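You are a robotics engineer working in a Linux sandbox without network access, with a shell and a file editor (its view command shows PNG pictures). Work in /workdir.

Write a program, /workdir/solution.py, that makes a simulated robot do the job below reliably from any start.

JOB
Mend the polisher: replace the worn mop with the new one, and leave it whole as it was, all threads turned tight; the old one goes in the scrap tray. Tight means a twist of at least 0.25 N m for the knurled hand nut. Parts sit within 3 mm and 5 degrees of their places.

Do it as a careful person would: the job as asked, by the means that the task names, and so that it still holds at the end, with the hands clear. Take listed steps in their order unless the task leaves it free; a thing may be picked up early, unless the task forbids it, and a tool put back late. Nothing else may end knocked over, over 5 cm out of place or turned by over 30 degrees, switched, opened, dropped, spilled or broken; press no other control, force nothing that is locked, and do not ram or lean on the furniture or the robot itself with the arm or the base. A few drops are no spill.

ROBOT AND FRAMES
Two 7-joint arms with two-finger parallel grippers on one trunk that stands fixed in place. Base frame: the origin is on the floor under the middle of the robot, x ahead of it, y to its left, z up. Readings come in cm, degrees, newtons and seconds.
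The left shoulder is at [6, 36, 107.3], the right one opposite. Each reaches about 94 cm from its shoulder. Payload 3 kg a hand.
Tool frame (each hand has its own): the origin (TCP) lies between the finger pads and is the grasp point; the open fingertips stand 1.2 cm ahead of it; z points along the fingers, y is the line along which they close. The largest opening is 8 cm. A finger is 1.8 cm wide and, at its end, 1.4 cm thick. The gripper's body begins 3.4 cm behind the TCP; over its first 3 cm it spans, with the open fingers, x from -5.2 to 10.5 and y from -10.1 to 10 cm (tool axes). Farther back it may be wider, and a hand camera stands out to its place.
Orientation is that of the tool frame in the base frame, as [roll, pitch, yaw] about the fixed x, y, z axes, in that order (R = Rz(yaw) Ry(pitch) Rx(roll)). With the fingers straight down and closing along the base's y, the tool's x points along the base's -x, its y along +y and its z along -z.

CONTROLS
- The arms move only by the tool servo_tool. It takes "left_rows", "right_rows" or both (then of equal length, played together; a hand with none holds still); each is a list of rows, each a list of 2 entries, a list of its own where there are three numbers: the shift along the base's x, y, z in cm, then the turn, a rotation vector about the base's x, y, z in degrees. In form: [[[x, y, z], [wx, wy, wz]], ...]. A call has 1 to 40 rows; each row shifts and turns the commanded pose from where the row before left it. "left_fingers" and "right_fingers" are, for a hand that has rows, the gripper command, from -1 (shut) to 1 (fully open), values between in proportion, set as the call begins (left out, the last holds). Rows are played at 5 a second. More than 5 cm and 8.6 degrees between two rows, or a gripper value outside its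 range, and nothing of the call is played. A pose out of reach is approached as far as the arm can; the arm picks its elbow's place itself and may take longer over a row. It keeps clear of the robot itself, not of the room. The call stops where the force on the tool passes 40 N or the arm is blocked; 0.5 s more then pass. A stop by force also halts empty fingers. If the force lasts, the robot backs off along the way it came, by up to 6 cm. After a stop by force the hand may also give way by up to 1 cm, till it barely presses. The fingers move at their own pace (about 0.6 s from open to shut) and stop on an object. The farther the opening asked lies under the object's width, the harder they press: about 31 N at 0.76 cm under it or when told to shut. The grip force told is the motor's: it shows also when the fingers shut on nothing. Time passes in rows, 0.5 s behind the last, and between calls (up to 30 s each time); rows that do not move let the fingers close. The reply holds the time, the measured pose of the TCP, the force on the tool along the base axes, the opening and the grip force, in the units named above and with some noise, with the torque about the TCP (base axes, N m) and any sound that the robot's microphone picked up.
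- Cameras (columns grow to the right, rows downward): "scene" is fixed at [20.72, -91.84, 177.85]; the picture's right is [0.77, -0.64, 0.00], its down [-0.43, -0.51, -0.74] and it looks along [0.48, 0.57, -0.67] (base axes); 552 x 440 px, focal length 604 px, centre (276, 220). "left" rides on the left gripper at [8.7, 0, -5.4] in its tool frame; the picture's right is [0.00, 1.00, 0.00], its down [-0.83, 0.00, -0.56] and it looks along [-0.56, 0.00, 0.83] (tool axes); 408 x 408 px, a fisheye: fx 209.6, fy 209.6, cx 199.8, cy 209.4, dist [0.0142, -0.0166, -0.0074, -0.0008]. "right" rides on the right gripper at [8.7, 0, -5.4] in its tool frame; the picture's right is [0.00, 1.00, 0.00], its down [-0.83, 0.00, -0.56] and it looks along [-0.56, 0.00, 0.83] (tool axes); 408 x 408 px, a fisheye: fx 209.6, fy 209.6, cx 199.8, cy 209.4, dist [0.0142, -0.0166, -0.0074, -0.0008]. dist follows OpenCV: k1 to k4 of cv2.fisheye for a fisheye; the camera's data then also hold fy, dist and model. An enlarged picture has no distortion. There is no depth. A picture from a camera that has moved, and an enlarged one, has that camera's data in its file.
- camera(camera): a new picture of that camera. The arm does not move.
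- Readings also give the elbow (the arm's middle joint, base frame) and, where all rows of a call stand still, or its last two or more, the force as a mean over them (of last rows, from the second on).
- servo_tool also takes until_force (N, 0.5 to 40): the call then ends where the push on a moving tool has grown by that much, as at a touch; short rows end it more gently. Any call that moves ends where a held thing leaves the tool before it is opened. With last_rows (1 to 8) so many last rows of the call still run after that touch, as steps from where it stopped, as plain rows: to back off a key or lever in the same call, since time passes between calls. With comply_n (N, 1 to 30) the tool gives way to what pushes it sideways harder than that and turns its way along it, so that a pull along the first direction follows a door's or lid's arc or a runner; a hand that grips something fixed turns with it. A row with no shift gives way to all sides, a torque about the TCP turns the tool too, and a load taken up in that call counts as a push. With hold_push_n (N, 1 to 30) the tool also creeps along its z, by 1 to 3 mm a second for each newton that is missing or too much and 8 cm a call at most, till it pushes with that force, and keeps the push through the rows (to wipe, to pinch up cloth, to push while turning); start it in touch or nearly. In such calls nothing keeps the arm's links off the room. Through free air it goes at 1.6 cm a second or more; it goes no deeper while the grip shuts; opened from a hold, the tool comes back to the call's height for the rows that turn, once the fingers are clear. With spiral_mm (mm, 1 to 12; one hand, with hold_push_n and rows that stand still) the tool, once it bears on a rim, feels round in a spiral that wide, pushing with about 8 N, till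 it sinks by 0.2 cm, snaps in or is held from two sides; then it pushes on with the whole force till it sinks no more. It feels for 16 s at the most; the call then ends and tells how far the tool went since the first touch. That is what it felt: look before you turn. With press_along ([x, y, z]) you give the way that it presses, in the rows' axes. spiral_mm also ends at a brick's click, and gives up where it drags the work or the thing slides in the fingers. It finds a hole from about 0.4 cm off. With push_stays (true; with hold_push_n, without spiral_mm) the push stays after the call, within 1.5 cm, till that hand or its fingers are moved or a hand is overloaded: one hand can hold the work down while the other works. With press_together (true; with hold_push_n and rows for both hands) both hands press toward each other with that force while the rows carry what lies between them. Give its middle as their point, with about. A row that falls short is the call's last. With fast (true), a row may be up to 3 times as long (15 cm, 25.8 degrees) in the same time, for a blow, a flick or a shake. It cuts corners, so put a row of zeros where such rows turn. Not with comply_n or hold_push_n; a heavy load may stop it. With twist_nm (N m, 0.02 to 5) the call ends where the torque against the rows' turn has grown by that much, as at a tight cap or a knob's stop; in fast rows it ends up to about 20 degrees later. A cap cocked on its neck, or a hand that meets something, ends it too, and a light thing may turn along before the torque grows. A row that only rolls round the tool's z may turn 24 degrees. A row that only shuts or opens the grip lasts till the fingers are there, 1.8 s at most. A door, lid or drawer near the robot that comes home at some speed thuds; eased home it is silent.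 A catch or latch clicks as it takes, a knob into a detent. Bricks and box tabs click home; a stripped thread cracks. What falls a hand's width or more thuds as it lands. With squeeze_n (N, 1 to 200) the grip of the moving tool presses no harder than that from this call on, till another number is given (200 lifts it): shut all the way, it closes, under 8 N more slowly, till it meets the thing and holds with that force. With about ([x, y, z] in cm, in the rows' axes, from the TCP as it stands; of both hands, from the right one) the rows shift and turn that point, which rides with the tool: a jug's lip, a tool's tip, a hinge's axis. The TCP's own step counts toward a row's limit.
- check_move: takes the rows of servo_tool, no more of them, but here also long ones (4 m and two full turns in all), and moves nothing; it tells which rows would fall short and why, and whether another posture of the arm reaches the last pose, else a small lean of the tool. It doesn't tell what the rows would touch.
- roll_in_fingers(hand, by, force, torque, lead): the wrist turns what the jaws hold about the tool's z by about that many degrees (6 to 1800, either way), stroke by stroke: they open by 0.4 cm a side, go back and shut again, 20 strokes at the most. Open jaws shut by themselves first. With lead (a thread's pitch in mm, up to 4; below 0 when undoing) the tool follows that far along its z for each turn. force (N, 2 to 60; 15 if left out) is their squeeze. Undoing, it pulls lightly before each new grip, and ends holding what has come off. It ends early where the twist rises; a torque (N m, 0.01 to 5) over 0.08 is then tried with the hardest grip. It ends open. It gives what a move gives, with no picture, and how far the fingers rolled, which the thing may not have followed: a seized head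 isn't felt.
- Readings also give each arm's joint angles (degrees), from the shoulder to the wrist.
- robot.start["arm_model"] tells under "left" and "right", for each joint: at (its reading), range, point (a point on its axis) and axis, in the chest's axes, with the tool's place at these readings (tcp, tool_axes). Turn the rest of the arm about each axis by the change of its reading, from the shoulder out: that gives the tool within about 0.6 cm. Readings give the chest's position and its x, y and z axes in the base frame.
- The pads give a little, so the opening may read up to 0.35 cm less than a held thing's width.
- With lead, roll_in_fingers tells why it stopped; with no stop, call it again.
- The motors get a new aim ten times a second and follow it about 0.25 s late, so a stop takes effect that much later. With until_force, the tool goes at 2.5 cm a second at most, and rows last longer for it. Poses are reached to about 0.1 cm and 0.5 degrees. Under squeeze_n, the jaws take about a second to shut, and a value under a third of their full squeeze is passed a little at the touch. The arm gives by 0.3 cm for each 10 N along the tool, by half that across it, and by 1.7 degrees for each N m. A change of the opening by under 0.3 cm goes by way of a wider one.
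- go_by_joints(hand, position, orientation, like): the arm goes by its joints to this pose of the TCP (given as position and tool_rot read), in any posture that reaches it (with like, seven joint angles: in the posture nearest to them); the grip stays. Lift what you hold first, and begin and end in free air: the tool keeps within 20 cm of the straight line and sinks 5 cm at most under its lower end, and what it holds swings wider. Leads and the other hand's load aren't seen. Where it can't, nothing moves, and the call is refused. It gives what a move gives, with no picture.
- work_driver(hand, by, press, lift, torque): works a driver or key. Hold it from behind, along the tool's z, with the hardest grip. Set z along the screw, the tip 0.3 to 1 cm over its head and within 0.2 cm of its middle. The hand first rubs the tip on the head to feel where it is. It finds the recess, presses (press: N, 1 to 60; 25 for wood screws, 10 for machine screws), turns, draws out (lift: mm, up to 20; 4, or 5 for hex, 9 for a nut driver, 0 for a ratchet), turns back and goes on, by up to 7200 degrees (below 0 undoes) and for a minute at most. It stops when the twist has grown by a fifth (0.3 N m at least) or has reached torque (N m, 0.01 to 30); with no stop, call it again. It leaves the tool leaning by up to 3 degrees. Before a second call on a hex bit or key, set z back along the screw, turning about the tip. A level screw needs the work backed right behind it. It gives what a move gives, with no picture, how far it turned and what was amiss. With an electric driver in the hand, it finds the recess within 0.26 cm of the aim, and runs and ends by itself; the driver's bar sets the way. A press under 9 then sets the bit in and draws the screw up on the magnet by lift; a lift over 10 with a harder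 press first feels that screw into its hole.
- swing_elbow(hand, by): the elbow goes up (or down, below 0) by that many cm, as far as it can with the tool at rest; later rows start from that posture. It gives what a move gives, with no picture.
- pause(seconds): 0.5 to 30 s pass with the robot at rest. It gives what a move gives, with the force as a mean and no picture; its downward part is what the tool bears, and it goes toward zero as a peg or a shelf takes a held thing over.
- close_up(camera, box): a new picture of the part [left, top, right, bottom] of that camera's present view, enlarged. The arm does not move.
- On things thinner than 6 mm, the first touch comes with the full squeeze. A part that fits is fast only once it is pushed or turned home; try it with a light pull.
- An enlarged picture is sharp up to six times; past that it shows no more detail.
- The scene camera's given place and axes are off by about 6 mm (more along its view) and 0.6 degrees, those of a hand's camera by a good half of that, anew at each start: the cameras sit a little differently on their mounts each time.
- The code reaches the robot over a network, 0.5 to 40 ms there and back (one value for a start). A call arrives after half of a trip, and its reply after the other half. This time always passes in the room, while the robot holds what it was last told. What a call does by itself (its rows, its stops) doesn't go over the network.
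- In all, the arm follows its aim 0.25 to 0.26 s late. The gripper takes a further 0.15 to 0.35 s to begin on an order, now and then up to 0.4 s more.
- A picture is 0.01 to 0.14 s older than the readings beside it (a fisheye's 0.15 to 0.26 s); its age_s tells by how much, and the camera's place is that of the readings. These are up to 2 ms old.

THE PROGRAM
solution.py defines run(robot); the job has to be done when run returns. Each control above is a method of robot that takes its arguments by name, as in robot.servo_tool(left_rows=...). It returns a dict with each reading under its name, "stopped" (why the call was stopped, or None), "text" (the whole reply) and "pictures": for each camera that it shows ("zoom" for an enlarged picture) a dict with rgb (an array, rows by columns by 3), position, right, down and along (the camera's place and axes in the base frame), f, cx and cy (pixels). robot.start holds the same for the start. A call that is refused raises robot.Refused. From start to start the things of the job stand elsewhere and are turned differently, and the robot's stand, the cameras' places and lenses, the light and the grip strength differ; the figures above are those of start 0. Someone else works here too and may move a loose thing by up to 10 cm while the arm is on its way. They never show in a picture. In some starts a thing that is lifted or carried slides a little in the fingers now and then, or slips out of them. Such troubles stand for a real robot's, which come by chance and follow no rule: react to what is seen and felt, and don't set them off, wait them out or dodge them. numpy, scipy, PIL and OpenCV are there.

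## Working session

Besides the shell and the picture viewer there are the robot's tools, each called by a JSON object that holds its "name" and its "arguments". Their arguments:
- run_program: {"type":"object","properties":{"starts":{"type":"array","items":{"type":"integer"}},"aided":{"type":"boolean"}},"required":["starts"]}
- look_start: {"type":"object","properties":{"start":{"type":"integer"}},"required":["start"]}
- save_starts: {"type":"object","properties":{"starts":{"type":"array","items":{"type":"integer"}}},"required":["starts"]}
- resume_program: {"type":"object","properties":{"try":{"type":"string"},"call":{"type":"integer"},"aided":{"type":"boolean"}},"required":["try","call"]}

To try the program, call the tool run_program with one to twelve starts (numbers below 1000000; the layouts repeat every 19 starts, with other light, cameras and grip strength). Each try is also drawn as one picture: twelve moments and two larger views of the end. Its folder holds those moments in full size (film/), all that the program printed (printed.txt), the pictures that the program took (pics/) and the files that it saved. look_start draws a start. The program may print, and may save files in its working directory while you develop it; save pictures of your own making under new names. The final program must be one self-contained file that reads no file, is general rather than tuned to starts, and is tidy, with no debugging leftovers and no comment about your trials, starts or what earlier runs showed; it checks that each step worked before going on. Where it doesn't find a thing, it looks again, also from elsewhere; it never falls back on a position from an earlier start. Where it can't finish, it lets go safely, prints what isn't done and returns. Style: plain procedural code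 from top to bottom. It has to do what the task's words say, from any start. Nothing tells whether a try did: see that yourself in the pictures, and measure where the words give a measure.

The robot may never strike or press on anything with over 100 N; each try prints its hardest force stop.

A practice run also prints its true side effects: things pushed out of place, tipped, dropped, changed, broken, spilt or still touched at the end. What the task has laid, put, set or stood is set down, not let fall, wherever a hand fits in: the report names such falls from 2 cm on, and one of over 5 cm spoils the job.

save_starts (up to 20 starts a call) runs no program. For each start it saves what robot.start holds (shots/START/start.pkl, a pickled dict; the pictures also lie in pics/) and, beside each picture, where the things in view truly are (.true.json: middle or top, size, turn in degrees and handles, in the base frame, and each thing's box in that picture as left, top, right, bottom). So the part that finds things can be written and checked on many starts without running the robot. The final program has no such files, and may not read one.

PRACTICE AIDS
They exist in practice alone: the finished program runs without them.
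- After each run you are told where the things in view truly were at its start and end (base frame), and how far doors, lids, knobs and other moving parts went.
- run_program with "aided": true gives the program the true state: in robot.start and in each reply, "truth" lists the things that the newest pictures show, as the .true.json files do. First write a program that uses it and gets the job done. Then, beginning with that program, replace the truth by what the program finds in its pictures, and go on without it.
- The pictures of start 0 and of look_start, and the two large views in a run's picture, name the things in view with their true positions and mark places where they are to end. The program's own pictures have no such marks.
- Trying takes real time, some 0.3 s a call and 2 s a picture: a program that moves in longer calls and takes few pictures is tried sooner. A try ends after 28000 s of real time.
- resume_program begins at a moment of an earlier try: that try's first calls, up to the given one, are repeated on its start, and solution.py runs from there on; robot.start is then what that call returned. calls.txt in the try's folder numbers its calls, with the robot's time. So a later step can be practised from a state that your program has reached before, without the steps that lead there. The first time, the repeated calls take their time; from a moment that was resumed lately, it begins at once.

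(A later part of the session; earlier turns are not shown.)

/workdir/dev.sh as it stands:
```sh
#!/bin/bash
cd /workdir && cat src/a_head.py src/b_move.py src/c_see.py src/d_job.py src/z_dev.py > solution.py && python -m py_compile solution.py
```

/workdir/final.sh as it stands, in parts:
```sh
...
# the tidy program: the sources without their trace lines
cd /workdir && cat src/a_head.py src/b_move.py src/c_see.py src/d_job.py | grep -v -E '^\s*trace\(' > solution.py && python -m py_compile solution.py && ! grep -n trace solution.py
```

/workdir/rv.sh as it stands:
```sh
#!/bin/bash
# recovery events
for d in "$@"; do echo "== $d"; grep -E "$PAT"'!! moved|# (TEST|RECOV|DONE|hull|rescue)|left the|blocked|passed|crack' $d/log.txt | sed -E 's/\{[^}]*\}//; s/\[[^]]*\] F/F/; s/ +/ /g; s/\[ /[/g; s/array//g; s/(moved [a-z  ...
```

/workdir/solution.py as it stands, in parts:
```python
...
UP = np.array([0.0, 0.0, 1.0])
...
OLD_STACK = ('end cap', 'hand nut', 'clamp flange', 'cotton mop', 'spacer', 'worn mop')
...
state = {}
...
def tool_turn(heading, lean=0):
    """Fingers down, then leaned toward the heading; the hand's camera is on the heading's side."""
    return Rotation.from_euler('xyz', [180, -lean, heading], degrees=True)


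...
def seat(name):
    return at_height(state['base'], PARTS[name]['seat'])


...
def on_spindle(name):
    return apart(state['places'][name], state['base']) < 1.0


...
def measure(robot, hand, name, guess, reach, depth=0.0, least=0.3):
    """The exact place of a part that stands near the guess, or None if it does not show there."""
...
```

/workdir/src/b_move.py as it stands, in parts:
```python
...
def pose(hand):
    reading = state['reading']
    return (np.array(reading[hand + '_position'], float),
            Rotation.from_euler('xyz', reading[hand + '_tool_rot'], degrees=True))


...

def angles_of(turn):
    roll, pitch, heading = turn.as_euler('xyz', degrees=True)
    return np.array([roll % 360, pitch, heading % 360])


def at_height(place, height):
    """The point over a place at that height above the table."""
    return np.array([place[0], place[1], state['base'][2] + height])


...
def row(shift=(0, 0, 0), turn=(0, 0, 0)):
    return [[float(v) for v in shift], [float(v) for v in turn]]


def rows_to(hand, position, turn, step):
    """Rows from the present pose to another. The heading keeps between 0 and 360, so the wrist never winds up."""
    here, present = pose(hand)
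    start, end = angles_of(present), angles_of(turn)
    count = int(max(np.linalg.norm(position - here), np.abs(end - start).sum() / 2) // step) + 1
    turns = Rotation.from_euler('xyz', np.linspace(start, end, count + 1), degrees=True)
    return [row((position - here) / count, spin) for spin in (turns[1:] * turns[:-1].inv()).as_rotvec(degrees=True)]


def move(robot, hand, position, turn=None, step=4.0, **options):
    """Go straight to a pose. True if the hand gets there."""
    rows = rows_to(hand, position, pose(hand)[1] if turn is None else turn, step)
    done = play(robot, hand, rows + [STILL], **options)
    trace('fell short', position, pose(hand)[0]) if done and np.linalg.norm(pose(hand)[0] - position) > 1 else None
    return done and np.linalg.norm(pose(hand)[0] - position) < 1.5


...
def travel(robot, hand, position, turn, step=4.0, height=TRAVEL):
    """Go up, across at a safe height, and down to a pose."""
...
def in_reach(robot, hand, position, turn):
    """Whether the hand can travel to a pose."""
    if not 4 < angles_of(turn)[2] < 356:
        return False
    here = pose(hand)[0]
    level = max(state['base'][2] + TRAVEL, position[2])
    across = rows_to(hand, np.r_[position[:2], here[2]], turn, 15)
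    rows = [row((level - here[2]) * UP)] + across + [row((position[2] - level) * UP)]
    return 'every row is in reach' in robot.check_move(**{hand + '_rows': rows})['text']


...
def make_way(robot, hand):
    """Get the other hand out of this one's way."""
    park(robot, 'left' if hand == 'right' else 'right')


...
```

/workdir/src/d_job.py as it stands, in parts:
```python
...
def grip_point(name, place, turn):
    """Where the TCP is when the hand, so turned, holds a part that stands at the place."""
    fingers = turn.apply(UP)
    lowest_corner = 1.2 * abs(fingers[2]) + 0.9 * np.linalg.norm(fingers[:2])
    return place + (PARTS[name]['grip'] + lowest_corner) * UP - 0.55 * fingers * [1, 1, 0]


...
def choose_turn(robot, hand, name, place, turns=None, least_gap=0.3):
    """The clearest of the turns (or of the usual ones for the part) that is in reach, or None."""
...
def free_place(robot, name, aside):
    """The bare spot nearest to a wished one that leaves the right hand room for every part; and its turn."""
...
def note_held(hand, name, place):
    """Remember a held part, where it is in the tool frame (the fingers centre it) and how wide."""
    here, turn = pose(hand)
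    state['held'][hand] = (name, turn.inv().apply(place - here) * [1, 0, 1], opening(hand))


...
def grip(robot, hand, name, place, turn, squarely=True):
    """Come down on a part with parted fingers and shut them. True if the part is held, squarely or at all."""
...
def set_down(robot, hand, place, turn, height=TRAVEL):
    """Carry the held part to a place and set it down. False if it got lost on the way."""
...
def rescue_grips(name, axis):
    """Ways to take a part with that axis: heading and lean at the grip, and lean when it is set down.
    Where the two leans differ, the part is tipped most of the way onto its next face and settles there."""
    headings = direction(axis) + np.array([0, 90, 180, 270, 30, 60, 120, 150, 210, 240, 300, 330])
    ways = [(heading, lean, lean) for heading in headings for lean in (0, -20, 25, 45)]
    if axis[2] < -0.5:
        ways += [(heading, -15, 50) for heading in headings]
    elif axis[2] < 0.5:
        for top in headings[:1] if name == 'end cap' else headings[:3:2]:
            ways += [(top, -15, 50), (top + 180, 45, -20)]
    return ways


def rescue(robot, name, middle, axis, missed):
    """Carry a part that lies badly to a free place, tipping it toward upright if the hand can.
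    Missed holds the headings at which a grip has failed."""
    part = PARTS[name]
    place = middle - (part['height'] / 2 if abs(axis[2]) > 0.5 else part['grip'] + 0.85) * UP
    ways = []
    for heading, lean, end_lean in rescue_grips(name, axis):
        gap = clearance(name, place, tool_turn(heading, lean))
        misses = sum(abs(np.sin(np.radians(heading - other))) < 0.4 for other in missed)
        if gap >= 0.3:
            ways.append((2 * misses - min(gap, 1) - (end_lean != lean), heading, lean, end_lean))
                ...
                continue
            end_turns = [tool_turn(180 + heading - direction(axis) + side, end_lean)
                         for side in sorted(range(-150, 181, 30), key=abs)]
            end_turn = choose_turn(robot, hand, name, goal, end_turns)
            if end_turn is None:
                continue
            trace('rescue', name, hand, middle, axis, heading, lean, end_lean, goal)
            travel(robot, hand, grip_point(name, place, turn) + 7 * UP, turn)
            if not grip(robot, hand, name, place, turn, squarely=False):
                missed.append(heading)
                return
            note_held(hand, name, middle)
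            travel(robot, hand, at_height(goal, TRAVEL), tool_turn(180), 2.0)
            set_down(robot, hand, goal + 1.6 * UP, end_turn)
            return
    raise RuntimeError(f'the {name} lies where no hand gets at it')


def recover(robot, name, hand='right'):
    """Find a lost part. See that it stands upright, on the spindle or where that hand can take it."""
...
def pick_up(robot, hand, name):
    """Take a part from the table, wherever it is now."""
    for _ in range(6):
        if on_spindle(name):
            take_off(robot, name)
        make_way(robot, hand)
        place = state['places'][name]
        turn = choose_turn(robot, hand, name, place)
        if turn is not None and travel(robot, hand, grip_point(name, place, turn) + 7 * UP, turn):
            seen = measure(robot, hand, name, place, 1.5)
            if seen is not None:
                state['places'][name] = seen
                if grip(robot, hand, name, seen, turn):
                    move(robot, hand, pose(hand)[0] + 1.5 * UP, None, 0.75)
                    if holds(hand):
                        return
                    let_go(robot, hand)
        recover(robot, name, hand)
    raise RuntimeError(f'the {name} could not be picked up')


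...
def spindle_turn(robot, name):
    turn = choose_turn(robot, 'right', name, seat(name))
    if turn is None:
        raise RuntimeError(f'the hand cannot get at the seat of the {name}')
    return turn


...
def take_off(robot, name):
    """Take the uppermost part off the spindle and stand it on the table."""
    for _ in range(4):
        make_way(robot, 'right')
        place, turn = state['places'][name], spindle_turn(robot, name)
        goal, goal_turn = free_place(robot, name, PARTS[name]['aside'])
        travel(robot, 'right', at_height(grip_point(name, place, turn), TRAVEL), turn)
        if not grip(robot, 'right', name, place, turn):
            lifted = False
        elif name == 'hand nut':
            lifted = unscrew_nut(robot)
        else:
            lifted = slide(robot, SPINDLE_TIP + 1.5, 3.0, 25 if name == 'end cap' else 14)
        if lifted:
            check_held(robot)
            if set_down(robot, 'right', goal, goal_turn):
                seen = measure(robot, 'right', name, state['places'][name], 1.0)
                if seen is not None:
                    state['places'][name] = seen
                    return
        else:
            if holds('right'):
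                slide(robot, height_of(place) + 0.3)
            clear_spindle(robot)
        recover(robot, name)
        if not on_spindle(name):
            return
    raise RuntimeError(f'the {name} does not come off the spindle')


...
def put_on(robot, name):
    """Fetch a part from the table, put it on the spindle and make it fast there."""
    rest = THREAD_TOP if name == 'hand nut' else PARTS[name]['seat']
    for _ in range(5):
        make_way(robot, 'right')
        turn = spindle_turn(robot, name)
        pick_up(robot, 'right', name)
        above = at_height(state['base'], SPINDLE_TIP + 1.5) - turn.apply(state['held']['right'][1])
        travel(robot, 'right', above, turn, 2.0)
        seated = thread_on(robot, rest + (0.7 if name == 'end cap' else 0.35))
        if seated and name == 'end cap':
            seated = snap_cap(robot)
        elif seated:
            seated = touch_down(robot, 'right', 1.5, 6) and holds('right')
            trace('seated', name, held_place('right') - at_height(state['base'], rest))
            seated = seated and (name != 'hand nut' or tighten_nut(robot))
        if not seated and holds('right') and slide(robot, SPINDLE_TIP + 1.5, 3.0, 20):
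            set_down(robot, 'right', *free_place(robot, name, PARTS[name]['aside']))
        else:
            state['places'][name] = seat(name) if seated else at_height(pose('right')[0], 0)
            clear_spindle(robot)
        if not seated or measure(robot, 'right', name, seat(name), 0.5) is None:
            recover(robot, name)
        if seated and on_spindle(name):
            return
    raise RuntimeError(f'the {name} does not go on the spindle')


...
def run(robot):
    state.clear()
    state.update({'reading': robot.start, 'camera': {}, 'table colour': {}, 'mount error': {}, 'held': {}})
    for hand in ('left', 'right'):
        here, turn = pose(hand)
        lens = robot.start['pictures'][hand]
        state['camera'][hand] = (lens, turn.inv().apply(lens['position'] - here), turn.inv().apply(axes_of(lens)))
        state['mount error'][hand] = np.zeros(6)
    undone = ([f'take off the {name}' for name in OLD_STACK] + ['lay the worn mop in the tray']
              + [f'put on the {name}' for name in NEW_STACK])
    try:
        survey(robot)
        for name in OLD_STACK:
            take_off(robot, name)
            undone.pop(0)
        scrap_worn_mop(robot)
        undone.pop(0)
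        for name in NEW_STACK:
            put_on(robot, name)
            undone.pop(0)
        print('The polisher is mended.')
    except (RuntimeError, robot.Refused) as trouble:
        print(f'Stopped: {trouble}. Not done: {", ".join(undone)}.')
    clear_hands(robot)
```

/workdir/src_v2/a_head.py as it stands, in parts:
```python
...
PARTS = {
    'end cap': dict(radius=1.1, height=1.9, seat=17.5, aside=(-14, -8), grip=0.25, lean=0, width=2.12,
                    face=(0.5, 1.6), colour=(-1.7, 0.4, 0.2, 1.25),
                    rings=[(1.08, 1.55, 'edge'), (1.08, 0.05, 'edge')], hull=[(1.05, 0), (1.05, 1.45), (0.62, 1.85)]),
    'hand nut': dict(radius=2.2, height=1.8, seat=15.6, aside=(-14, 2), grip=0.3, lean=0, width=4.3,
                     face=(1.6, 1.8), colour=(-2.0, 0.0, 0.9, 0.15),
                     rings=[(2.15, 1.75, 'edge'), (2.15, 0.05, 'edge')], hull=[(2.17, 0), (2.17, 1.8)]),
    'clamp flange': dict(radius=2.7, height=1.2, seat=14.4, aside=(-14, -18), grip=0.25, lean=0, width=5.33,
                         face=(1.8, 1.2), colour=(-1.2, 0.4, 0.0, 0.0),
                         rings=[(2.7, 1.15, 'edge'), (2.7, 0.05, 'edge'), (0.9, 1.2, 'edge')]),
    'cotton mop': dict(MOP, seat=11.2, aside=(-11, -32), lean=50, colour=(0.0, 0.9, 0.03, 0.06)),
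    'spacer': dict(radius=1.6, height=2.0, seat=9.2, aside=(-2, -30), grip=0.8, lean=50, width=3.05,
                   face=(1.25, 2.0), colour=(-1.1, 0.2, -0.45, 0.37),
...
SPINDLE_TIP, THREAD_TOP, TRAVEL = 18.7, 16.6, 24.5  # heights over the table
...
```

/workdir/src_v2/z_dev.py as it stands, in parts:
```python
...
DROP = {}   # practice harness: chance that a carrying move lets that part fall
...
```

```bash
cd /workdir && sed -n '1951,1972p' runs/026_start117/log.txt | grep -v 'out of reach' | sed -E "s/q7 [-0-9.]+//; s/Tz [-0-9.]+//" | cut -c1-150; ls runs/018_start24; grep -rl 'dropped' runs/*/*.txt | head
```

```text
# rescue new mop right [ 74.03 -64.78  75.61] [0. 0. 1.] 90.0 0 0 [ 74.32 -64.91  74.01]
1852 r 1202.7 [74.04, -64.83, 98.52] [-179.9, 0.0, 90.0] F [-0.1, -0.1, 0.1]  w 8.02 0.0  {'rows': 13} 
1853 r 1204.2 [74.05, -64.72, 84.4] [-179.9, 0.0, 90.1] F [0.2, 0.2, -0.3]  w 8.02 0.0  {'rows': 5} 
1854 r 1205.1 [74.0, -64.83, 84.43] [-179.9, 0.0, 90.1] F [-0.1, -0.1, 0.4]  w 8.02 0.1  {'rows': 2} 
1855 r 1206.7 [74.0, -64.83, 84.43] [-179.9, 0.0, 90.1] F [-0.01, -0.07, -0.08]  w 5.82 0.1  {'rows': 4, 'fingers': 0.4624999999999999} 
1856 r 1209.4 [74.05, -64.78, 79.43] [-179.9, 0.0, 90.1] F [-0.9, -0.2, -0.7]  w 5.82 0.1  {'rows': 7, 'until_force': 8} 
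   !! moved new mop [ 74.3 -64.9  75.6] -> [ 68.  -64.6  75.6] tilt 0 yaw -134.0
1857 r 1211.1 [74.05, -64.8, 78.44] [179.8, 0.2, 90.1] F [0.0, -0.1, 0.3]  w 5.82 0.1  {'rows': 7, 'until_force': 6} stopped in row 5 (right hand): th
1858 r 1212.0 [74.04, -64.77, 78.57] [179.7, 0.2, 90.1] F [0.1, 0.2, -0.5]  w 5.82 0.1  {'rows': 2} 
1859 r 1214.7 [74.04, -64.78, 78.58] [179.7, 0.2, 89.7] F [-0.05, 0.14, -0.02]  w 0.02 22.0  {'rows': 7, 'fingers': -1.0} 
1860 r 1216.7 [74.04, -64.78, 78.58] [179.7, 0.2, 89.7] F [0.05, -0.11, 0.07]  w 8.0 0.0  {'rows': 4, 'fingers': 1.0} 
1861 r 1217.8 [73.97, -64.71, 84.62] [179.7, 0.2, 89.7] F [-0.1, 0.3, 0.0]  w 8.0 0.1  {'rows': 3} 
1862 r 1219.3 [73.98, -64.81, 100.47] [179.7, 0.2, 89.7] F [-0.4, -0.2, -0.1]  w 8.0 0.1  {'rows': 5} 
1863 r 1222.5 [70.01, -57.61, 100.5] [-179.9, 0.2, -179.8] F [-0.5, 0.0, 0.5]  w 8.0 0.0  {'rows': 13} 
1864 r 1223.4 [70.04, -57.88, 100.5] [179.9, -0.3, -179.9] F [-1.0, -0.3, 0.0]  w 8.0 0.0  {'rows': 2} 
1865 r 1224.3 [70.07, -57.76, 100.49] [-179.9, 0.2, 179.6] F [0.0, 0.1, 0.1]  w 8.0 0.0  {'rows': 2} 
1866 camera right
# spot new mop [ 67.63 -64.38  74.01] 0.59
1867 r 1225.8 [69.56, -64.36, 100.55] [-180.0, -0.2, -179.8] F [1.2, -0.2, 0.3]  w 8.0 0.0  {'rows': 3} 
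1868 r 1226.7 [69.67, -64.38, 100.54] [-180.0, -0.2, -179.8] F [0.3, -0.2, 0.2]  w 8.0 0.0  {'rows': 2} 
1869 r 1227.6 [69.67, -64.38, 100.45] [-179.8, 0.2, 179.7] F [-0.2, -0.7, 0.7]  w 8.0 0.1  {'rows': 2} 
1870 close_up right
calls.txt
film
film.png
log.txt
pics
printed.txt
solution.py
state.pkl
```

```bash
cd /workdir && python - <<'E'
import re,glob
import numpy as np
rows=[]
for f in sorted(glob.glob('runs/02[2346]_*/log.txt'))+sorted(glob.glob('runs/018_*/log.txt')):
    L=open(f).read().split('\n')
    for i,l in enumerate(L):
        real='left the tool' in l
        if l.startswith('# TEST DROP') or real:
            src=L[i+1] if not real else l
            m=re.match(r'\d+ [lr] [\d.]+ \[([^]]*)\]',src)
            if not m: continue
            p=np.array(eval(m[1])); name=l[12:] if not real else None; end=None
            for k in L[i+1:i+70]:
                if k.startswith(('# rescue','# TEST','# turn')): break
                mm=re.match(r'\s+!! moved ([a-z ]+?) \[([^]]*)\] -> \[([^]]*)\] tilt (\d+)',k)
                if mm and (name is None or name in mm[1]): name=name or mm[1]; end=(np.array(mm[3].split(),float),int(mm[4]))
            rows.append((name,real,p,end,f[5:-8]))
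for n,real,p,e,f in sorted(rows,key=lambda r:str(r[0])):
    if n and any(k in n for k in('cap','nut','spacer')): print(n[-6:], 'REAL' if real else '', p.round().astype(int), '->', None if e is None else (e[0].round().astype(int).tolist(),e[1],'d',int(np.linalg.norm(e[0][:2]-p[:2]))))
E
```

```text
nd cap  [ 70 -41  96] -> ([69, -40, 75], 0, 'd', 1)
nd cap  [68 -4 96] -> ([66, -5, 75], 0, 'd', 2)
nd cap  [ 69 -13  96] -> ([79, -1, 75], 90, 'd', 15)
nd cap  [ 71 -27  96] -> ([72, -26, 75], 180, 'd', 1)
nd cap  [73 -4 96] -> ([81, -3, 75], 90, 'd', 7)
nd cap  [71 -4 96] -> ([72, -3, 75], 0, 'd', 2)
nd cap REAL [ 64 -27  85] -> ([37, 44, 1], 180, 'd', 75)
nd cap  [68  1 96] -> ([89, 5, 75], 90, 'd', 22)
nd cap  [ 67 -19  96] -> ([71, -6, 75], 0, 'd', 14)
nd cap  [ 70 -32  96] -> ([71, -33, 75], 0, 'd', 1)
nd cap  [ 74 -23  96] -> ([58, -10, 75], 90, 'd', 20)
nd cap  [ 73 -22  96] -> ([22, -294, 1], 90, 'd', 276)
nd cap  [ 65 -27  99] -> ([68, -24, 75], 0, 'd', 4)
nd cap  [ 72 -23  99] -> ([75, -21, 88], 0, 'd', 2)
nd cap  [ 65 -27  99] -> ([69, -26, 75], 90, 'd', 3)
nd cap  [ 69 -26  89] -> ([68, -27, 75], 90, 'd', 1)
nd cap  [ 65 -22  90] -> ([69, -21, 75], 0, 'd', 4)
nd cap  [ 64 -22  99] -> ([66, -21, 75], 0, 'd', 2)
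nd cap  [ 65 -27  78] -> ([65, -27, 75], 0, 'd', 0)
nd cap  [ 68 -25  98] -> ([70, -24, 75], 0, 'd', 2)
nd cap  [ 64 -22  91] -> ([60, -18, 75], 90, 'd', 5)
nd cap  [ 64 -27  80] -> ([65, -27, 75], 0, 'd', 0)
nd cap  [ 65 -27  84] -> ([65, -27, 75], 0, 'd', 0)
nd cap  [ 69 -19  99] -> ([72, -18, 75], 0, 'd', 2)
nd cap REAL [ 65 -27  84] -> ([73, -24, 75], 90, 'd', 8)
nd nut  [ 67 -12  99] -> ([68, -13, 75], 0, 'd', 1)
nd nut  [ 72 -13  99] -> ([94, -29, 1], 180, 'd', 26)
nd nut  [ 66 -17  98] -> ([68, -17, 75], 0, 'd', 1)
spacer  [ 84 -47  99] -> ([30, -6, 1], 0, 'd', 67)
spacer  [ 80 -45  83] -> ([80, -45, 75], 0, 'd', 0)
spacer  [ 80 -55  89] -> ([81, -55, 75], 0, 'd', 0)
spacer  [ 81 -55  91] -> ([81, -54, 75], 0, 'd', 1)
spacer  [ 82 -50  81] -> ([83, -50, 75], 0, 'd', 0)
spacer  [ 80 -35  99] -> ([80, -31, 75], 0, 'd', 3)
spacer  [ 83 -37  99] -> ([87, -41, 75], 180, 'd', 6)
spacer  [ 83 -51  98] -> ([90, -54, 75], 180, 'd', 7)
spacer  [ 82 -44  89] -> ([82, -44, 75], 0, 'd', 0)
spacer  [ 84 -38  98] -> ([84, -34, 75], 0, 'd', 4)
spacer  [ 82 -47  98] -> ([81, -44, 75], 0, 'd', 2)
spacer REAL [ 83 -53  81] -> ([82, -53, 75], 0, 'd', 0)
spacer REAL [ 85 -49  80] -> ([83, -49, 75], 0, 'd', 1)
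spacer  [ 83 -46  89] -> ([82, -45, 75], 0, 'd', 0)
spacer  [ 83 -45  87] -> ([83, -45, 75], 0, 'd', 0)
spacer  [ 83 -45  83] -> ([81, -44, 76], 90, 'd', 1)
spacer  [ 84 -49  79] -> ([85, -49, 75], 0, 'd', 0)
spacer REAL [ 82 -55  99] -> ([81, -59, 75], 0, 'd', 4)
spacer REAL [ 80 -59  87] -> ([83, -58, 75], 0, 'd', 2)
spacer  [ 80 -59  93] -> None
spacer  [ 82 -35  99] -> ([82, -32, 78], 0, 'd', 3)
spacer  [ 82 -32  87] -> ([82, -32, 78], 0, 'd', 0)
spacer REAL [ 84 -51  83] -> ([89, -49, 75], 180, 'd', 5)
spacer  [ 84 -51  82] -> ([84, -54, 76], 93, 'd', 2)
spacer  [ 84 -53  93] -> ([82, -52, 75], 0, 'd', 2)
spacer  [ 85 -51  91] -> ([77, -53, 75], 180, 'd', 7)
spacer REAL [ 82 -49  97] -> ([67, -58, 76], 90, 'd', 17)
spacer REAL [ 82 -50  88] -> ([92, -46, 76], 90, 'd', 10)
```

```bash
cd /workdir && python - <<'E'
p='src/b_move.py'; s=open(p).read()
old=s[s.index("def angles_of"):s.index("def at_height")]
s=s.replace(old,'''def heading_of(turn):
    return turn.as_euler('xyz', degrees=True)[2] % 360


''')
old=s[s.index("def rows_to"):s.index("def move(robot")]
s=s.replace(old,'''def rows_to(hand, position, turn, step):
    """Rows from the present pose to another. They never turn through heading 0, which would wind the wrist up."""
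    here, present = pose(hand)
    spin, change = (turn * present.inv()).as_rotvec(degrees=True), heading_of(turn) - heading_of(present)
    if abs(change) > 120 and change * spin[2] < 0 and np.linalg.norm(spin) > 20:
        spin *= 1 - 360 / np.linalg.norm(spin)
    count = int(max(np.linalg.norm(position - here), np.linalg.norm(spin) / 2) // step) + 1
    return [row((position - here) / count, spin / count)] * count


''')
s=s.replace("if not 4 < angles_of(turn)[2] < 356:","if not 4 < heading_of(turn) < 356:")
open(p,'w').write(s)

p='src/a_head.py'; s=open(p).read()
s=s.replace("aside=(-14, -8)","aside=(-11, -15)").replace("aside=(-14, 2)","aside=(-12, 7)").replace("aside=(-14, -18)","aside=(-16, -4)")
s=s.replace("aside=(-11, -32)","aside=(1, -42)").replace("aside=(-2, -30)","aside=(-9, -30)")
open(p,'w').write(s)

p='src/d_job.py'; s=open(p).read()
s=s.replace("for lean in (0, -20, 25, 45)]","for lean in (0, -20, 25, 45, -30, 50)]")
s=s.replace('''        goal, goal_turn = free_place(robot, name, PARTS[name]['aside'])
        travel(robot, 'right', at_height(grip_point(name, place, turn), TRAVEL), turn)
''','''        travel(robot, 'right', at_height(grip_point(name, place, turn), TRAVEL), turn)
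        goal, goal_turn = free_place(robot, name, PARTS[name]['aside'])
''')
s=s.replace('''        make_way(robot, 'right')
        turn = spindle_turn(robot, name)
        pick_up(robot, 'right', name)
''','''        pick_up(robot, 'right', name)
        turn = spindle_turn(robot, name)
''')
open(p,'w').write(s)
E
sed -n '/^def rescue(/,/^def pick_up/p' src/d_job.py | tail -22
```

```text
            return
    raise RuntimeError(f'the {name} lies where no hand gets at it')


def recover(robot, name, hand='right'):
    """Find a lost part. See that it stands upright, on the spindle or where that hand can take it."""
    missed = []
    for _ in range(8):
        middle, axis = search(robot, name)
        place = state['places'][name]
        if axis[2] > 0.5 and on_spindle(name):
            place[:2] = state['base'][:2]
            return
        if axis[2] > 0.5 and height_of(place) < 0.2:
            hover(robot, hand, place)
            if choose_turn(robot, hand, name, place) is not None:
                return
        rescue(robot, name, middle, axis, missed)
    raise RuntimeError(f'the {name} could not be stood up')


def pick_up(robot, hand, name):
```

```bash
cd /workdir && python - <<'E'
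p='src/d_job.py'; s=open(p).read()
def rep(a,b):
    global s
    assert s.count(a)==1,(s.count(a),a)
    s=s.replace(a,b)
rep('''    Missed holds the headings at which a grip has failed."""''','''    Missed holds the headings at which a grip has failed. False if no hand gets at it."""''')
rep('''            if not grip(robot, hand, name, place, turn, squarely=False):
                missed.append(heading)
                return
            note_held(hand, name, middle)
            travel(robot, hand, at_height(goal, TRAVEL), tool_turn(180), 2.0)
            set_down(robot, hand, goal + 1.6 * UP, end_turn)
            return
    raise RuntimeError(f'the {name} lies where no hand gets at it')
''','''            if grip(robot, hand, name, place, turn, squarely=False):
                note_held(hand, name, middle)
                travel(robot, hand, at_height(goal, TRAVEL), tool_turn(180), 2.0)
                set_down(robot, hand, goal + 1.6 * UP, end_turn)
            else:
                missed.append(heading)
            return True
    return False
''')
rep('''    """Find a lost part. See that it stands upright, on the spindle or where that hand can take it."""''',
    '''    """Find a lost part. True once it stands upright, on the spindle or where that hand can take it."""''')
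rep('''            place[:2] = state['base'][:2]
            return
''','''            place[:2] = state['base'][:2]
            return True
''')
rep('''            if choose_turn(robot, hand, name, place) is not None:
                return
        rescue(robot, name, middle, axis, missed)
    raise RuntimeError(f'the {name} could not be stood up')
''','''            if choose_turn(robot, hand, name, place) is not None:
                return True
        if not rescue(robot, name, middle, axis, missed):
            break
    return False
''')
rep('''        recover(robot, name, hand)
    raise RuntimeError(f'the {name} could not be picked up')''','''        if not recover(robot, name, hand):
            break
    raise RuntimeError(f'the {name} could not be picked up')''')
rep('''    """Take the uppermost part off the spindle and stand it on the table."""''','''    """Take the uppermost part off the spindle. True if it then stands ready on the table."""''')
rep('''                    state['places'][name] = seen
                    return
        else:''','''                    state['places'][name] = seen
                    return True
        else:''')
rep('''        recover(robot, name)
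        if not on_spindle(name):
            return
''','''        standing = recover(robot, name)
        if not on_spindle(name):
            return standing
''')
rep('''        if not seated or measure(robot, 'right', name, seat(name), 0.5) is None:
            recover(robot, name)
        if seated and on_spindle(name):
            return
''','''        seen = seated and measure(robot, 'right', name, seat(name), 0.5) is not None
        if (seen or recover(robot, name)) and seated and on_spindle(name):
            return
''')
rep('''        for name in OLD_STACK:
            take_off(robot, name)
            undone.pop(0)
''','''        strays = []
        for name in OLD_STACK:
            if not take_off(robot, name):
                strays.append(name)
            undone.pop(0)
        for name in strays:  # the bare spindle leaves more room for a hand
            recover(robot, name)
''')
open(p,'w').write(s)
E
./dev.sh; python -c "
import re;s=open('solution.py').read();print(max(len(l) for l in s.split('\n')[:1100]))"
```

```text
118
```

{"name": "run_program", "arguments": {"starts": [114,115,117,122,124,125,126,127,128,129,130,131], "aided": true}}

```text
start 114: the program ran to its end; ended at 1273 s after 651 calls; force stops 0; side effects: none; picture: runs/027_start114/film.png
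truly, at the start (base frame, cm): new mop middle [78.3, -36.8, 75.6], turned 16.0 degrees; cotton mop middle [78.5, -19.0, 86.8], turned -90.0 degrees; clamp flange middle [78.5, -19.0, 89.0], turned -90.0 degrees; knurled hand nut middle [78.5, -19.0, 90.5], turned -90.0 degrees; end cap middle [78.5, -19.0, 92.4], turned -90.0 degrees; worn mop middle [78.5, -19.0, 81.6], turned -90.0 degrees; scrap tray top [84.5, 23.0, 74.4], turned -90.0 degrees
truly, at the end (base frame, cm): clamp flange middle [78.5, -19.0, 79.4], turned -90.0 degrees; new mop middle [78.5, -19.0, 81.6], turned 29.0 degrees; cotton mop middle [78.5, -19.0, 86.8], turned -92.0 degrees; clamp flange middle [78.5, -19.0, 89.0], turned -88.0 degrees; knurled hand nut middle [78.5, -19.0, 90.5], turned -130.0 degrees; end cap middle [78.5, -19.0, 92.4], turned -90.0 degrees; worn mop middle [84.7, 22.8, 76.0], turned -66.0 degrees; scrap tray top [84.5, 23.0, 74.4], turned -90.0 degrees
The polisher is mended.

start 115: the program ran to its end; ended at 1245 s after 620 calls; force stops 0; side effects: none; picture: runs/027_start115/film.png
truly, at the start (base frame, cm): new mop middle [91.4, -34.7, 75.6], turned -147.0 degrees; cotton mop middle [78.5, -19.0, 86.8], turned -90.0 degrees; clamp flange middle [78.5, -19.0, 89.0], turned -90.0 degrees; knurled hand nut middle [78.5, -19.0, 90.5], turned -90.0 degrees; end cap middle [78.5, -19.0, 92.4], turned -90.0 degrees; worn mop middle [78.5, -19.0, 81.6], turned -90.0 degrees; scrap tray top [84.5, 23.0, 74.4], turned -90.0 degrees
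truly, at the end (base frame, cm): clamp flange middle [78.5, -19.0, 79.4], turned -90.0 degrees; new mop middle [78.6, -19.0, 81.6], turned -125.0 degrees; cotton mop middle [78.6, -19.0, 86.8], turned -90.0 degrees; clamp flange middle [78.5, -19.1, 89.0], turned -90.0 degrees; knurled hand nut middle [78.5, -19.0, 90.5], turned -122.0 degrees; end cap middle [78.5, -19.0, 92.4], turned -90.0 degrees; worn mop middle [84.9, 23.0, 76.0], turned -67.0 degrees; scrap tray top [84.5, 23.0, 74.4], turned -90.0 degrees
The polisher is mended.

start 117: the program ran to its end; ended at 1250 s after 599 calls; force stops 0; side effects: none; picture: runs/027_start117/film.png
truly, at the start (base frame, cm): new mop middle [84.5, -40.7, 75.6], turned 43.0 degrees; cotton mop middle [78.5, -19.0, 86.8], turned -90.0 degrees; clamp flange middle [78.5, -19.0, 89.0], turned -90.0 degrees; knurled hand nut middle [78.5, -19.0, 90.5], turned -90.0 degrees; end cap middle [78.5, -19.0, 92.4], turned -90.0 degrees; worn mop middle [78.5, -19.0, 81.6], turned -90.0 degrees; scrap tray top [84.5, 23.0, 74.4], turned -90.0 degrees
truly, at the end (base frame, cm): clamp flange middle [78.4, -19.0, 79.4], turned -91.0 degrees; new mop middle [78.4, -19.0, 81.6], turned 58.0 degrees; cotton mop middle [78.5, -18.9, 86.8], turned -92.0 degrees; clamp flange middle [78.5, -19.0, 89.0], turned -88.0 degrees; knurled hand nut middle [78.5, -19.0, 90.5], turned -116.0 degrees; end cap middle [78.5, -19.0, 92.4], turned -90.0 degrees; worn mop middle [84.6, 22.4, 76.0], turned -66.0 degrees; scrap tray top [84.5, 23.0, 74.4], turned -90.0 degrees
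The polisher is mended.

start 122: the program ran to its end; ended at 1201 s after 590 calls; force stops 0; side effects: none; picture: runs/027_start122/film.png
truly, at the start (base frame, cm): new mop middle [81.4, -37.2, 75.6], turned -83.0 degrees; cotton mop middle [78.5, -19.0, 86.8], turned -90.0 degrees; clamp flange middle [78.5, -19.0, 89.0], turned -90.0 degrees; knurled hand nut middle [78.5, -19.0, 90.5], turned -90.0 degrees; end cap middle [78.5, -19.0, 92.4], turned -90.0 degrees; worn mop middle [78.5, -19.0, 81.6], turned -90.0 degrees; scrap tray top [84.5, 23.0, 74.4], turned -90.0 degrees; scrap tray middle [84.5, 23.0, 75.2], turned -90.0 degrees
truly, at the end (base frame, cm): clamp flange middle [78.5, -19.0, 79.4], turned -90.0 degrees; new mop middle [78.5, -19.0, 81.6], turned -63.0 degrees; cotton mop middle [78.6, -19.0, 86.8], turned -92.0 degrees; clamp flange middle [78.5, -19.1, 89.0], turned -90.0 degrees; knurled hand nut middle [78.5, -19.0, 90.5], turned -117.0 degrees; end cap middle [78.5, -19.0, 92.4], turned -120.0 degrees; worn mop middle [85.0, 22.8, 76.0], turned -68.0 degrees; scrap tray top [84.5, 23.0, 74.4], turned -90.0 degrees
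The polisher is mended.

start 124: the program ran to its end; ended at 1140 s after 510 calls; force stops 0; side effects: none; picture: runs/027_start124/film.png
truly, at the start (base frame, cm): new mop middle [71.2, -34.2, 75.6], turned -20.0 degrees; cotton mop middle [78.5, -19.0, 86.8], turned -90.0 degrees; clamp flange middle [78.5, -19.0, 89.0], turned -90.0 degrees; knurled hand nut middle [78.5, -19.0, 90.5], turned -90.0 degrees; end cap middle [78.5, -19.0, 92.4], turned -90.0 degrees; worn mop middle [78.5, -19.0, 81.6], turned -90.0 degrees; scrap tray top [84.5, 23.0, 74.4], turned -90.0 degrees
truly, at the end (base frame, cm): clamp flange middle [78.5, -19.0, 79.4], turned -90.0 degrees; new mop middle [78.5, -19.0, 81.6], turned -8.0 degrees; cotton mop middle [78.5, -19.0, 86.8], turned -91.0 degrees; clamp flange middle [78.6, -19.0, 89.0], turned -91.0 degrees; knurled hand nut middle [78.5, -19.0, 90.5], turned -137.0 degrees; end cap middle [78.5, -19.0, 92.4], turned -89.0 degrees; worn mop middle [84.8, 22.6, 76.0], turned -57.0 degrees; scrap tray top [84.5, 23.0, 74.4], turned -90.0 degrees
The polisher is mended.

start 125: the program ran to its end; ended at 1245 s after 601 calls; force stops 0; side effects: none; picture: runs/027_start125/film.png
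truly, at the start (base frame, cm): new mop middle [64.4, -17.7, 75.6], turned -174.0 degrees; cotton mop middle [78.5, -14.0, 86.8], turned -90.0 degrees; clamp flange middle [78.5, -14.0, 89.0], turned -90.0 degrees; knurled hand nut middle [78.5, -14.0, 90.5], turned -90.0 degrees; end cap middle [78.5, -14.0, 92.4], turned -90.0 degrees; worn mop middle [78.5, -14.0, 81.6], turned -90.0 degrees; scrap tray top [84.5, 28.0, 74.4], turned -90.0 degrees
truly, at the end (base frame, cm): clamp flange middle [78.4, -14.0, 79.4], turned -90.0 degrees; new mop middle [78.5, -14.0, 81.6], turned -165.0 degrees; cotton mop middle [78.5, -13.9, 86.8], turned -90.0 degrees; clamp flange middle [78.4, -14.0, 89.0], turned -90.0 degrees; knurled hand nut middle [78.5, -14.0, 90.5], turned 176.0 degrees; end cap middle [78.5, -14.0, 92.4], turned -120.0 degrees; worn mop middle [84.8, 28.3, 76.0], turned -86.0 degrees; scrap tray top [84.5, 28.0, 74.4], turned -90.0 degrees
The polisher is mended.

start 126: the program ran to its end; ended at 1187 s after 540 calls; force stops 0; side effects: none; picture: runs/027_start126/film.png
truly, at the start (base frame, cm): new mop middle [91.8, -36.4, 75.6], turned -52.0 degrees; cotton mop middle [78.5, -19.0, 86.8], turned -90.0 degrees; clamp flange middle [78.5, -19.0, 89.0], turned -90.0 degrees; knurled hand nut middle [78.5, -19.0, 90.5], turned -90.0 degrees; end cap middle [78.5, -19.0, 92.4], turned -90.0 degrees; worn mop middle [78.5, -19.0, 81.6], turned -90.0 degrees; scrap tray top [84.5, 23.0, 74.4], turned -90.0 degrees
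truly, at the end (base frame, cm): clamp flange middle [78.4, -19.0, 79.4], turned -90.0 degrees; new mop middle [78.4, -19.0, 81.6], turned -29.0 degrees; cotton mop middle [78.4, -19.0, 86.8], turned -91.0 degrees; clamp flange middle [78.5, -18.9, 89.0], turned -90.0 degrees; knurled hand nut middle [78.5, -19.0, 90.5], turned 36.0 degrees; end cap middle [78.5, -19.0, 92.4], turned -90.0 degrees; worn mop middle [84.6, 22.4, 76.0], turned -66.0 degrees; scrap tray top [84.5, 23.0, 74.4], turned -90.0 degrees
The polisher is mended.

start 127: the program ran to its end; ended at 1288 s after 592 calls; force stops 0; side effects: none; picture: runs/027_start127/film.png
truly, at the start (base frame, cm): new mop middle [83.2, -37.9, 75.6], turned -21.0 degrees; cotton mop middle [78.5, -19.0, 86.8], turned -90.0 degrees; clamp flange middle [78.5, -19.0, 89.0], turned -90.0 degrees; knurled hand nut middle [78.5, -19.0, 90.5], turned -90.0 degrees; end cap middle [78.5, -19.0, 92.4], turned -90.0 degrees; worn mop middle [78.5, -19.0, 81.6], turned -90.0 degrees; scrap tray top [84.5, 23.0, 74.4], turned -90.0 degrees
truly, at the end (base frame, cm): clamp flange middle [78.5, -19.0, 79.4], turned -90.0 degrees; new mop middle [78.5, -19.0, 81.6], turned -5.0 degrees; cotton mop middle [78.5, -19.1, 86.8], turned -91.0 degrees; clamp flange middle [78.5, -19.1, 89.0], turned -95.0 degrees; knurled hand nut middle [78.5, -19.0, 90.5], turned 47.0 degrees; end cap middle [78.5, -19.0, 92.4], turned -65.0 degrees; worn mop middle [84.8, 23.0, 76.0], turned -65.0 degrees; scrap tray top [84.5, 23.0, 74.4], turned -90.0 degrees
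The polisher is mended.

start 128: the program ran to its end; ended at 1235 s after 599 calls; force stops 0; side effects: none; picture: runs/027_start128/film.png
truly, at the start (base frame, cm): new mop middle [76.6, -48.3, 75.6], turned -12.0 degrees; cotton mop middle [78.5, -19.0, 86.8], turned -90.0 degrees; clamp flange middle [78.5, -19.0, 89.0], turned -90.0 degrees; knurled hand nut middle [78.5, -19.0, 90.5], turned -90.0 degrees; end cap middle [78.5, -19.0, 92.4], turned -90.0 degrees; worn mop middle [78.5, -19.0, 81.6], turned -90.0 degrees; scrap tray top [84.5, 23.0, 74.4], turned -90.0 degrees
truly, at the end (base frame, cm): clamp flange middle [78.5, -19.0, 79.4], turned -90.0 degrees; new mop middle [78.5, -19.0, 81.6], turned -9.0 degrees; cotton mop middle [78.5, -19.0, 86.8], turned -90.0 degrees; clamp flange middle [78.5, -19.0, 89.0], turned -90.0 degrees; knurled hand nut middle [78.5, -19.0, 90.5], turned -128.0 degrees; end cap middle [78.5, -19.0, 92.4], turned -42.0 degrees; worn mop middle [84.7, 22.5, 76.0], turned -66.0 degrees; scrap tray top [84.5, 23.0, 74.4], turned -90.0 degrees
The polisher is mended.

start 129: the program ran to its end; ended at 1342 s after 767 calls; force stops 0; side effects: none; picture: runs/027_start129/film.png
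truly, at the start (base frame, cm): new mop middle [82.6, -44.5, 75.6], turned 0.0 degrees; cotton mop middle [78.5, -19.0, 86.8], turned -90.0 degrees; clamp flange middle [78.5, -19.0, 89.0], turned -90.0 degrees; knurled hand nut middle [78.5, -19.0, 90.5], turned -90.0 degrees; end cap middle [78.5, -19.0, 92.4], turned -90.0 degrees; worn mop middle [78.5, -19.0, 81.6], turned -90.0 degrees; scrap tray top [84.5, 23.0, 74.4], turned -90.0 degrees
truly, at the end (base frame, cm): clamp flange middle [78.5, -19.0, 79.4], turned -90.0 degrees; new mop middle [78.5, -19.0, 81.6], turned 29.0 degrees; cotton mop middle [78.5, -19.0, 86.8], turned -91.0 degrees; clamp flange middle [78.5, -18.9, 89.0], turned -89.0 degrees; knurled hand nut middle [78.5, -19.0, 90.5], turned -130.0 degrees; end cap middle [78.5, -19.0, 92.4], turned -90.0 degrees; worn mop middle [84.6, 22.7, 76.0], turned -65.0 degrees; scrap tray top [84.5, 23.0, 74.4], turned -90.0 degrees
The polisher is mended.

start 130: the program ran to its end; ended at 1203 s after 549 calls; force stops 1, the hardest at 40 N; side effects: none; picture: runs/027_start130/film.png
truly, at the start (base frame, cm): new mop middle [82.1, -34.6, 75.6], turned -44.0 degrees; cotton mop middle [78.5, -19.0, 86.8], turned -90.0 degrees; clamp flange middle [78.5, -19.0, 89.0], turned -90.0 degrees; knurled hand nut middle [78.5, -19.0, 90.5], turned -90.0 degrees; end cap middle [78.5, -19.0, 92.4], turned -90.0 degrees; worn mop middle [78.5, -19.0, 81.6], turned -90.0 degrees; scrap tray top [84.5, 23.0, 74.4], turned -90.0 degrees
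truly, at the end (base frame, cm): clamp flange middle [78.4, -19.0, 79.4], turned -90.0 degrees; new mop middle [78.5, -19.0, 81.6], turned -32.0 degrees; cotton mop middle [78.5, -19.0, 86.8], turned -91.0 degrees; clamp flange middle [78.5, -19.0, 89.0], turned -90.0 degrees; knurled hand nut middle [78.5, -19.0, 90.5], turned -100.0 degrees; end cap middle [78.5, -19.0, 92.4], turned -60.0 degrees; worn mop middle [84.7, 22.6, 76.0], turned -67.0 degrees; scrap tray top [84.5, 23.0, 74.4], turned -90.0 degrees
The polisher is mended.

start 131: the program ran to its end; ended at 1231 s after 617 calls; force stops 0; side effects: none; picture: runs/027_start131/film.png
truly, at the start (base frame, cm): new mop middle [77.6, -27.8, 75.6], turned -23.0 degrees; cotton mop middle [78.5, -14.0, 86.8], turned -90.0 degrees; clamp flange middle [78.5, -14.0, 89.0], turned -90.0 degrees; knurled hand nut middle [78.5, -14.0, 90.5], turned -90.0 degrees; end cap middle [78.5, -14.0, 92.4], turned -90.0 degrees; worn mop middle [78.5, -14.0, 81.6], turned -90.0 degrees; scrap tray top [84.5, 28.0, 74.4], turned -90.0 degrees
truly, at the end (base frame, cm): clamp flange middle [78.4, -14.0, 79.4], turned -90.0 degrees; new mop middle [78.5, -14.0, 81.6], turned -13.0 degrees; spacer middle [78.5, -14.0, 84.2], turned -90.0 degrees; cotton mop middle [78.5, -14.0, 86.8], turned -89.0 degrees; clamp flange middle [78.5, -14.0, 89.0], turned -91.0 degrees; knurled hand nut middle [78.5, -14.0, 90.5], turned -130.0 degrees; end cap middle [78.5, -14.0, 92.4], turned -88.0 degrees; worn mop middle [84.9, 27.5, 76.0], turned -76.0 degrees; scrap tray top [84.5, 28.0, 74.4], turned -90.0 degrees
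The polisher is mended.
```

```bash
cd /workdir; for d in runs/027_*; do echo ${d#runs/027_start} $(grep -h -E '# twist|# nut|# (turn|measure) hand nut' $d/log.txt | sed -E 's/# measure.*//; s/# turn hand nut \[([^]]*)\] \[[^]]* ([-0-9.]+) *\].*/T(\2)/; s/# twist [0-9]+ //' | tr '\n' ' ' | cut -c1-260); done; ./rv.sh runs/027_* | cut -c1-110 | grep -B1 -v '^==' | grep -v '^--'; grep -c 'fell short' runs/027_*/log.txt | cut -d: -f2 | tr '\n' ' '
```

```text
114 T(180.) T(180.) T(180.) T(180.) # nut [-0.03 -0.1 0.18] 0.26 0.14 0.12 0.09 0.11 0.15 -0.37 0.16 -0.16 0.02 -0.04 0.13 0.1 0.47
115 T(180.) T(180.) T(180.) T(180.) # nut [0. 0.17 0.31] 0.16 0.16 0.15 0.1 -0.14 -0.17 -0.29 0.16 0.24 0.33 0.36
117 T(180.) T(180.) T(180.) T(180.) # nut [ 0. -0.01 -0.02] 0.06 -0.0 -0.02 0.03 0.14 0.38
122 T(180.) T(180.) T(180.) T(180.) # nut [ 0.03 0.07 -0.01] 0.11 -0.0 -0.12 -0.05 -0.02 0.15 0.29 0.36
124 T(180.) T(180.) T(180.) T(180.) # nut [0. 0.02 0.02] -0.05 0.36
125 T(180.) T(120.) T(180.) T(180.) # nut [ 0.1 -0.06 -0.01] 0.13 0.14 0.11 0.14 0.01 -0.12 -0.2 -0.28 0.14 0.26 0.32 0.36
126 T(180.) T(180.) T(180.) T(180.) # nut [ 0.18 -0.11 -0.07] -0.13 -0.37 -0.28 -0.11 -0.03 0.37
127 T(180.) T(180.) T(180.) T(180.) # nut [-0.05 0.26 -0.01] 0.51
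128 T(180.) T(180.) T(180.) T(180.) # nut [-0.01 -0.1 0.27] 0.18 0.05 0.15 0.02 0.13 -0.1 -0.08 -0.01 -0.14 -0.06 0.01 0.22 0.34
129 T(180.) T(180.) T(180.) T(180.) # nut [-0.02 -0.11 0.32] 0.16 0.13 0.06 0.13 0.11 0.11 0.0 0.03 -0.21 -0.17 0.16 0.3 0.25 0.31 0.21 0.21 0.16 0.15 0.13 0.26 0.14 0.0 0.15 0.12 0.1 0.07 -0.18 -0.08 -0.04 0.01 0.16 0.33
130 T(180.) T(180.) T(150.) T(180.) # nut [0.01 0.14 0.1 ] 0.42
131 T(180.) T(180.) T(180.) T(180.) # nut [-0.04 -0.06 0.09] 0.24 0.18 0.16 0.14 0.11 0.06 0.09 0.14 -0.18 -0.05 -0.26 0.11 0.31 0.48
== runs/027_start114
348 r 728.0 [78.35, -38.39, 98.36]: the held thing left the tool
 !! moved cotton mop  [78. -46. 75.6] tilt 0
 !! moved clamp flange  [59.9 -13.6 74.6] tilt 0
== runs/027_start115
 !! moved clamp flange  [59.6 -29.1 74.6] tilt 0
== runs/027_start117
119 r 350.2 [78.34, -18.92, 94.87]: the held thing left the tool
 !! moved clamp flange  [78.5 -19. 89. ] tilt 0
307 r 650.5 [83.99, -40.9, 98.38]: the held thing left the tool
 !! moved new mop  [84.4 -40.6 75.6] tilt 0
== runs/027_start122
 !! moved end cap  [68.4 -27.4 74.9] tilt 0
# hull end cap [68.49 -27.38 75.02 -0.01] 0 0.03
== runs/027_start127
119 r 371.5 [78.33, -19.17, 95.9]: the held thing left the tool
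 !! moved clamp flange  [78.5 -19. 89. ] tilt 0
 !! moved spacer  [70.9 -51.4 75. ] tilt 0
# hull spacer [70.78 -51.34 74.77 0.1 ] 0 0.03
== runs/027_start130
443 r 1068.9 [78.36, -18.82, 91.1]: the force on the tool passed its limit at 40 N (the readings are from afte
 !! moved end cap  [65.1 -39.2 74.9] tilt 0
# hull end cap [64.95 -39.18 75.01 0.14] 0 0.03
0 1 1 0 0 1 0 0 0 0 0 1 
```

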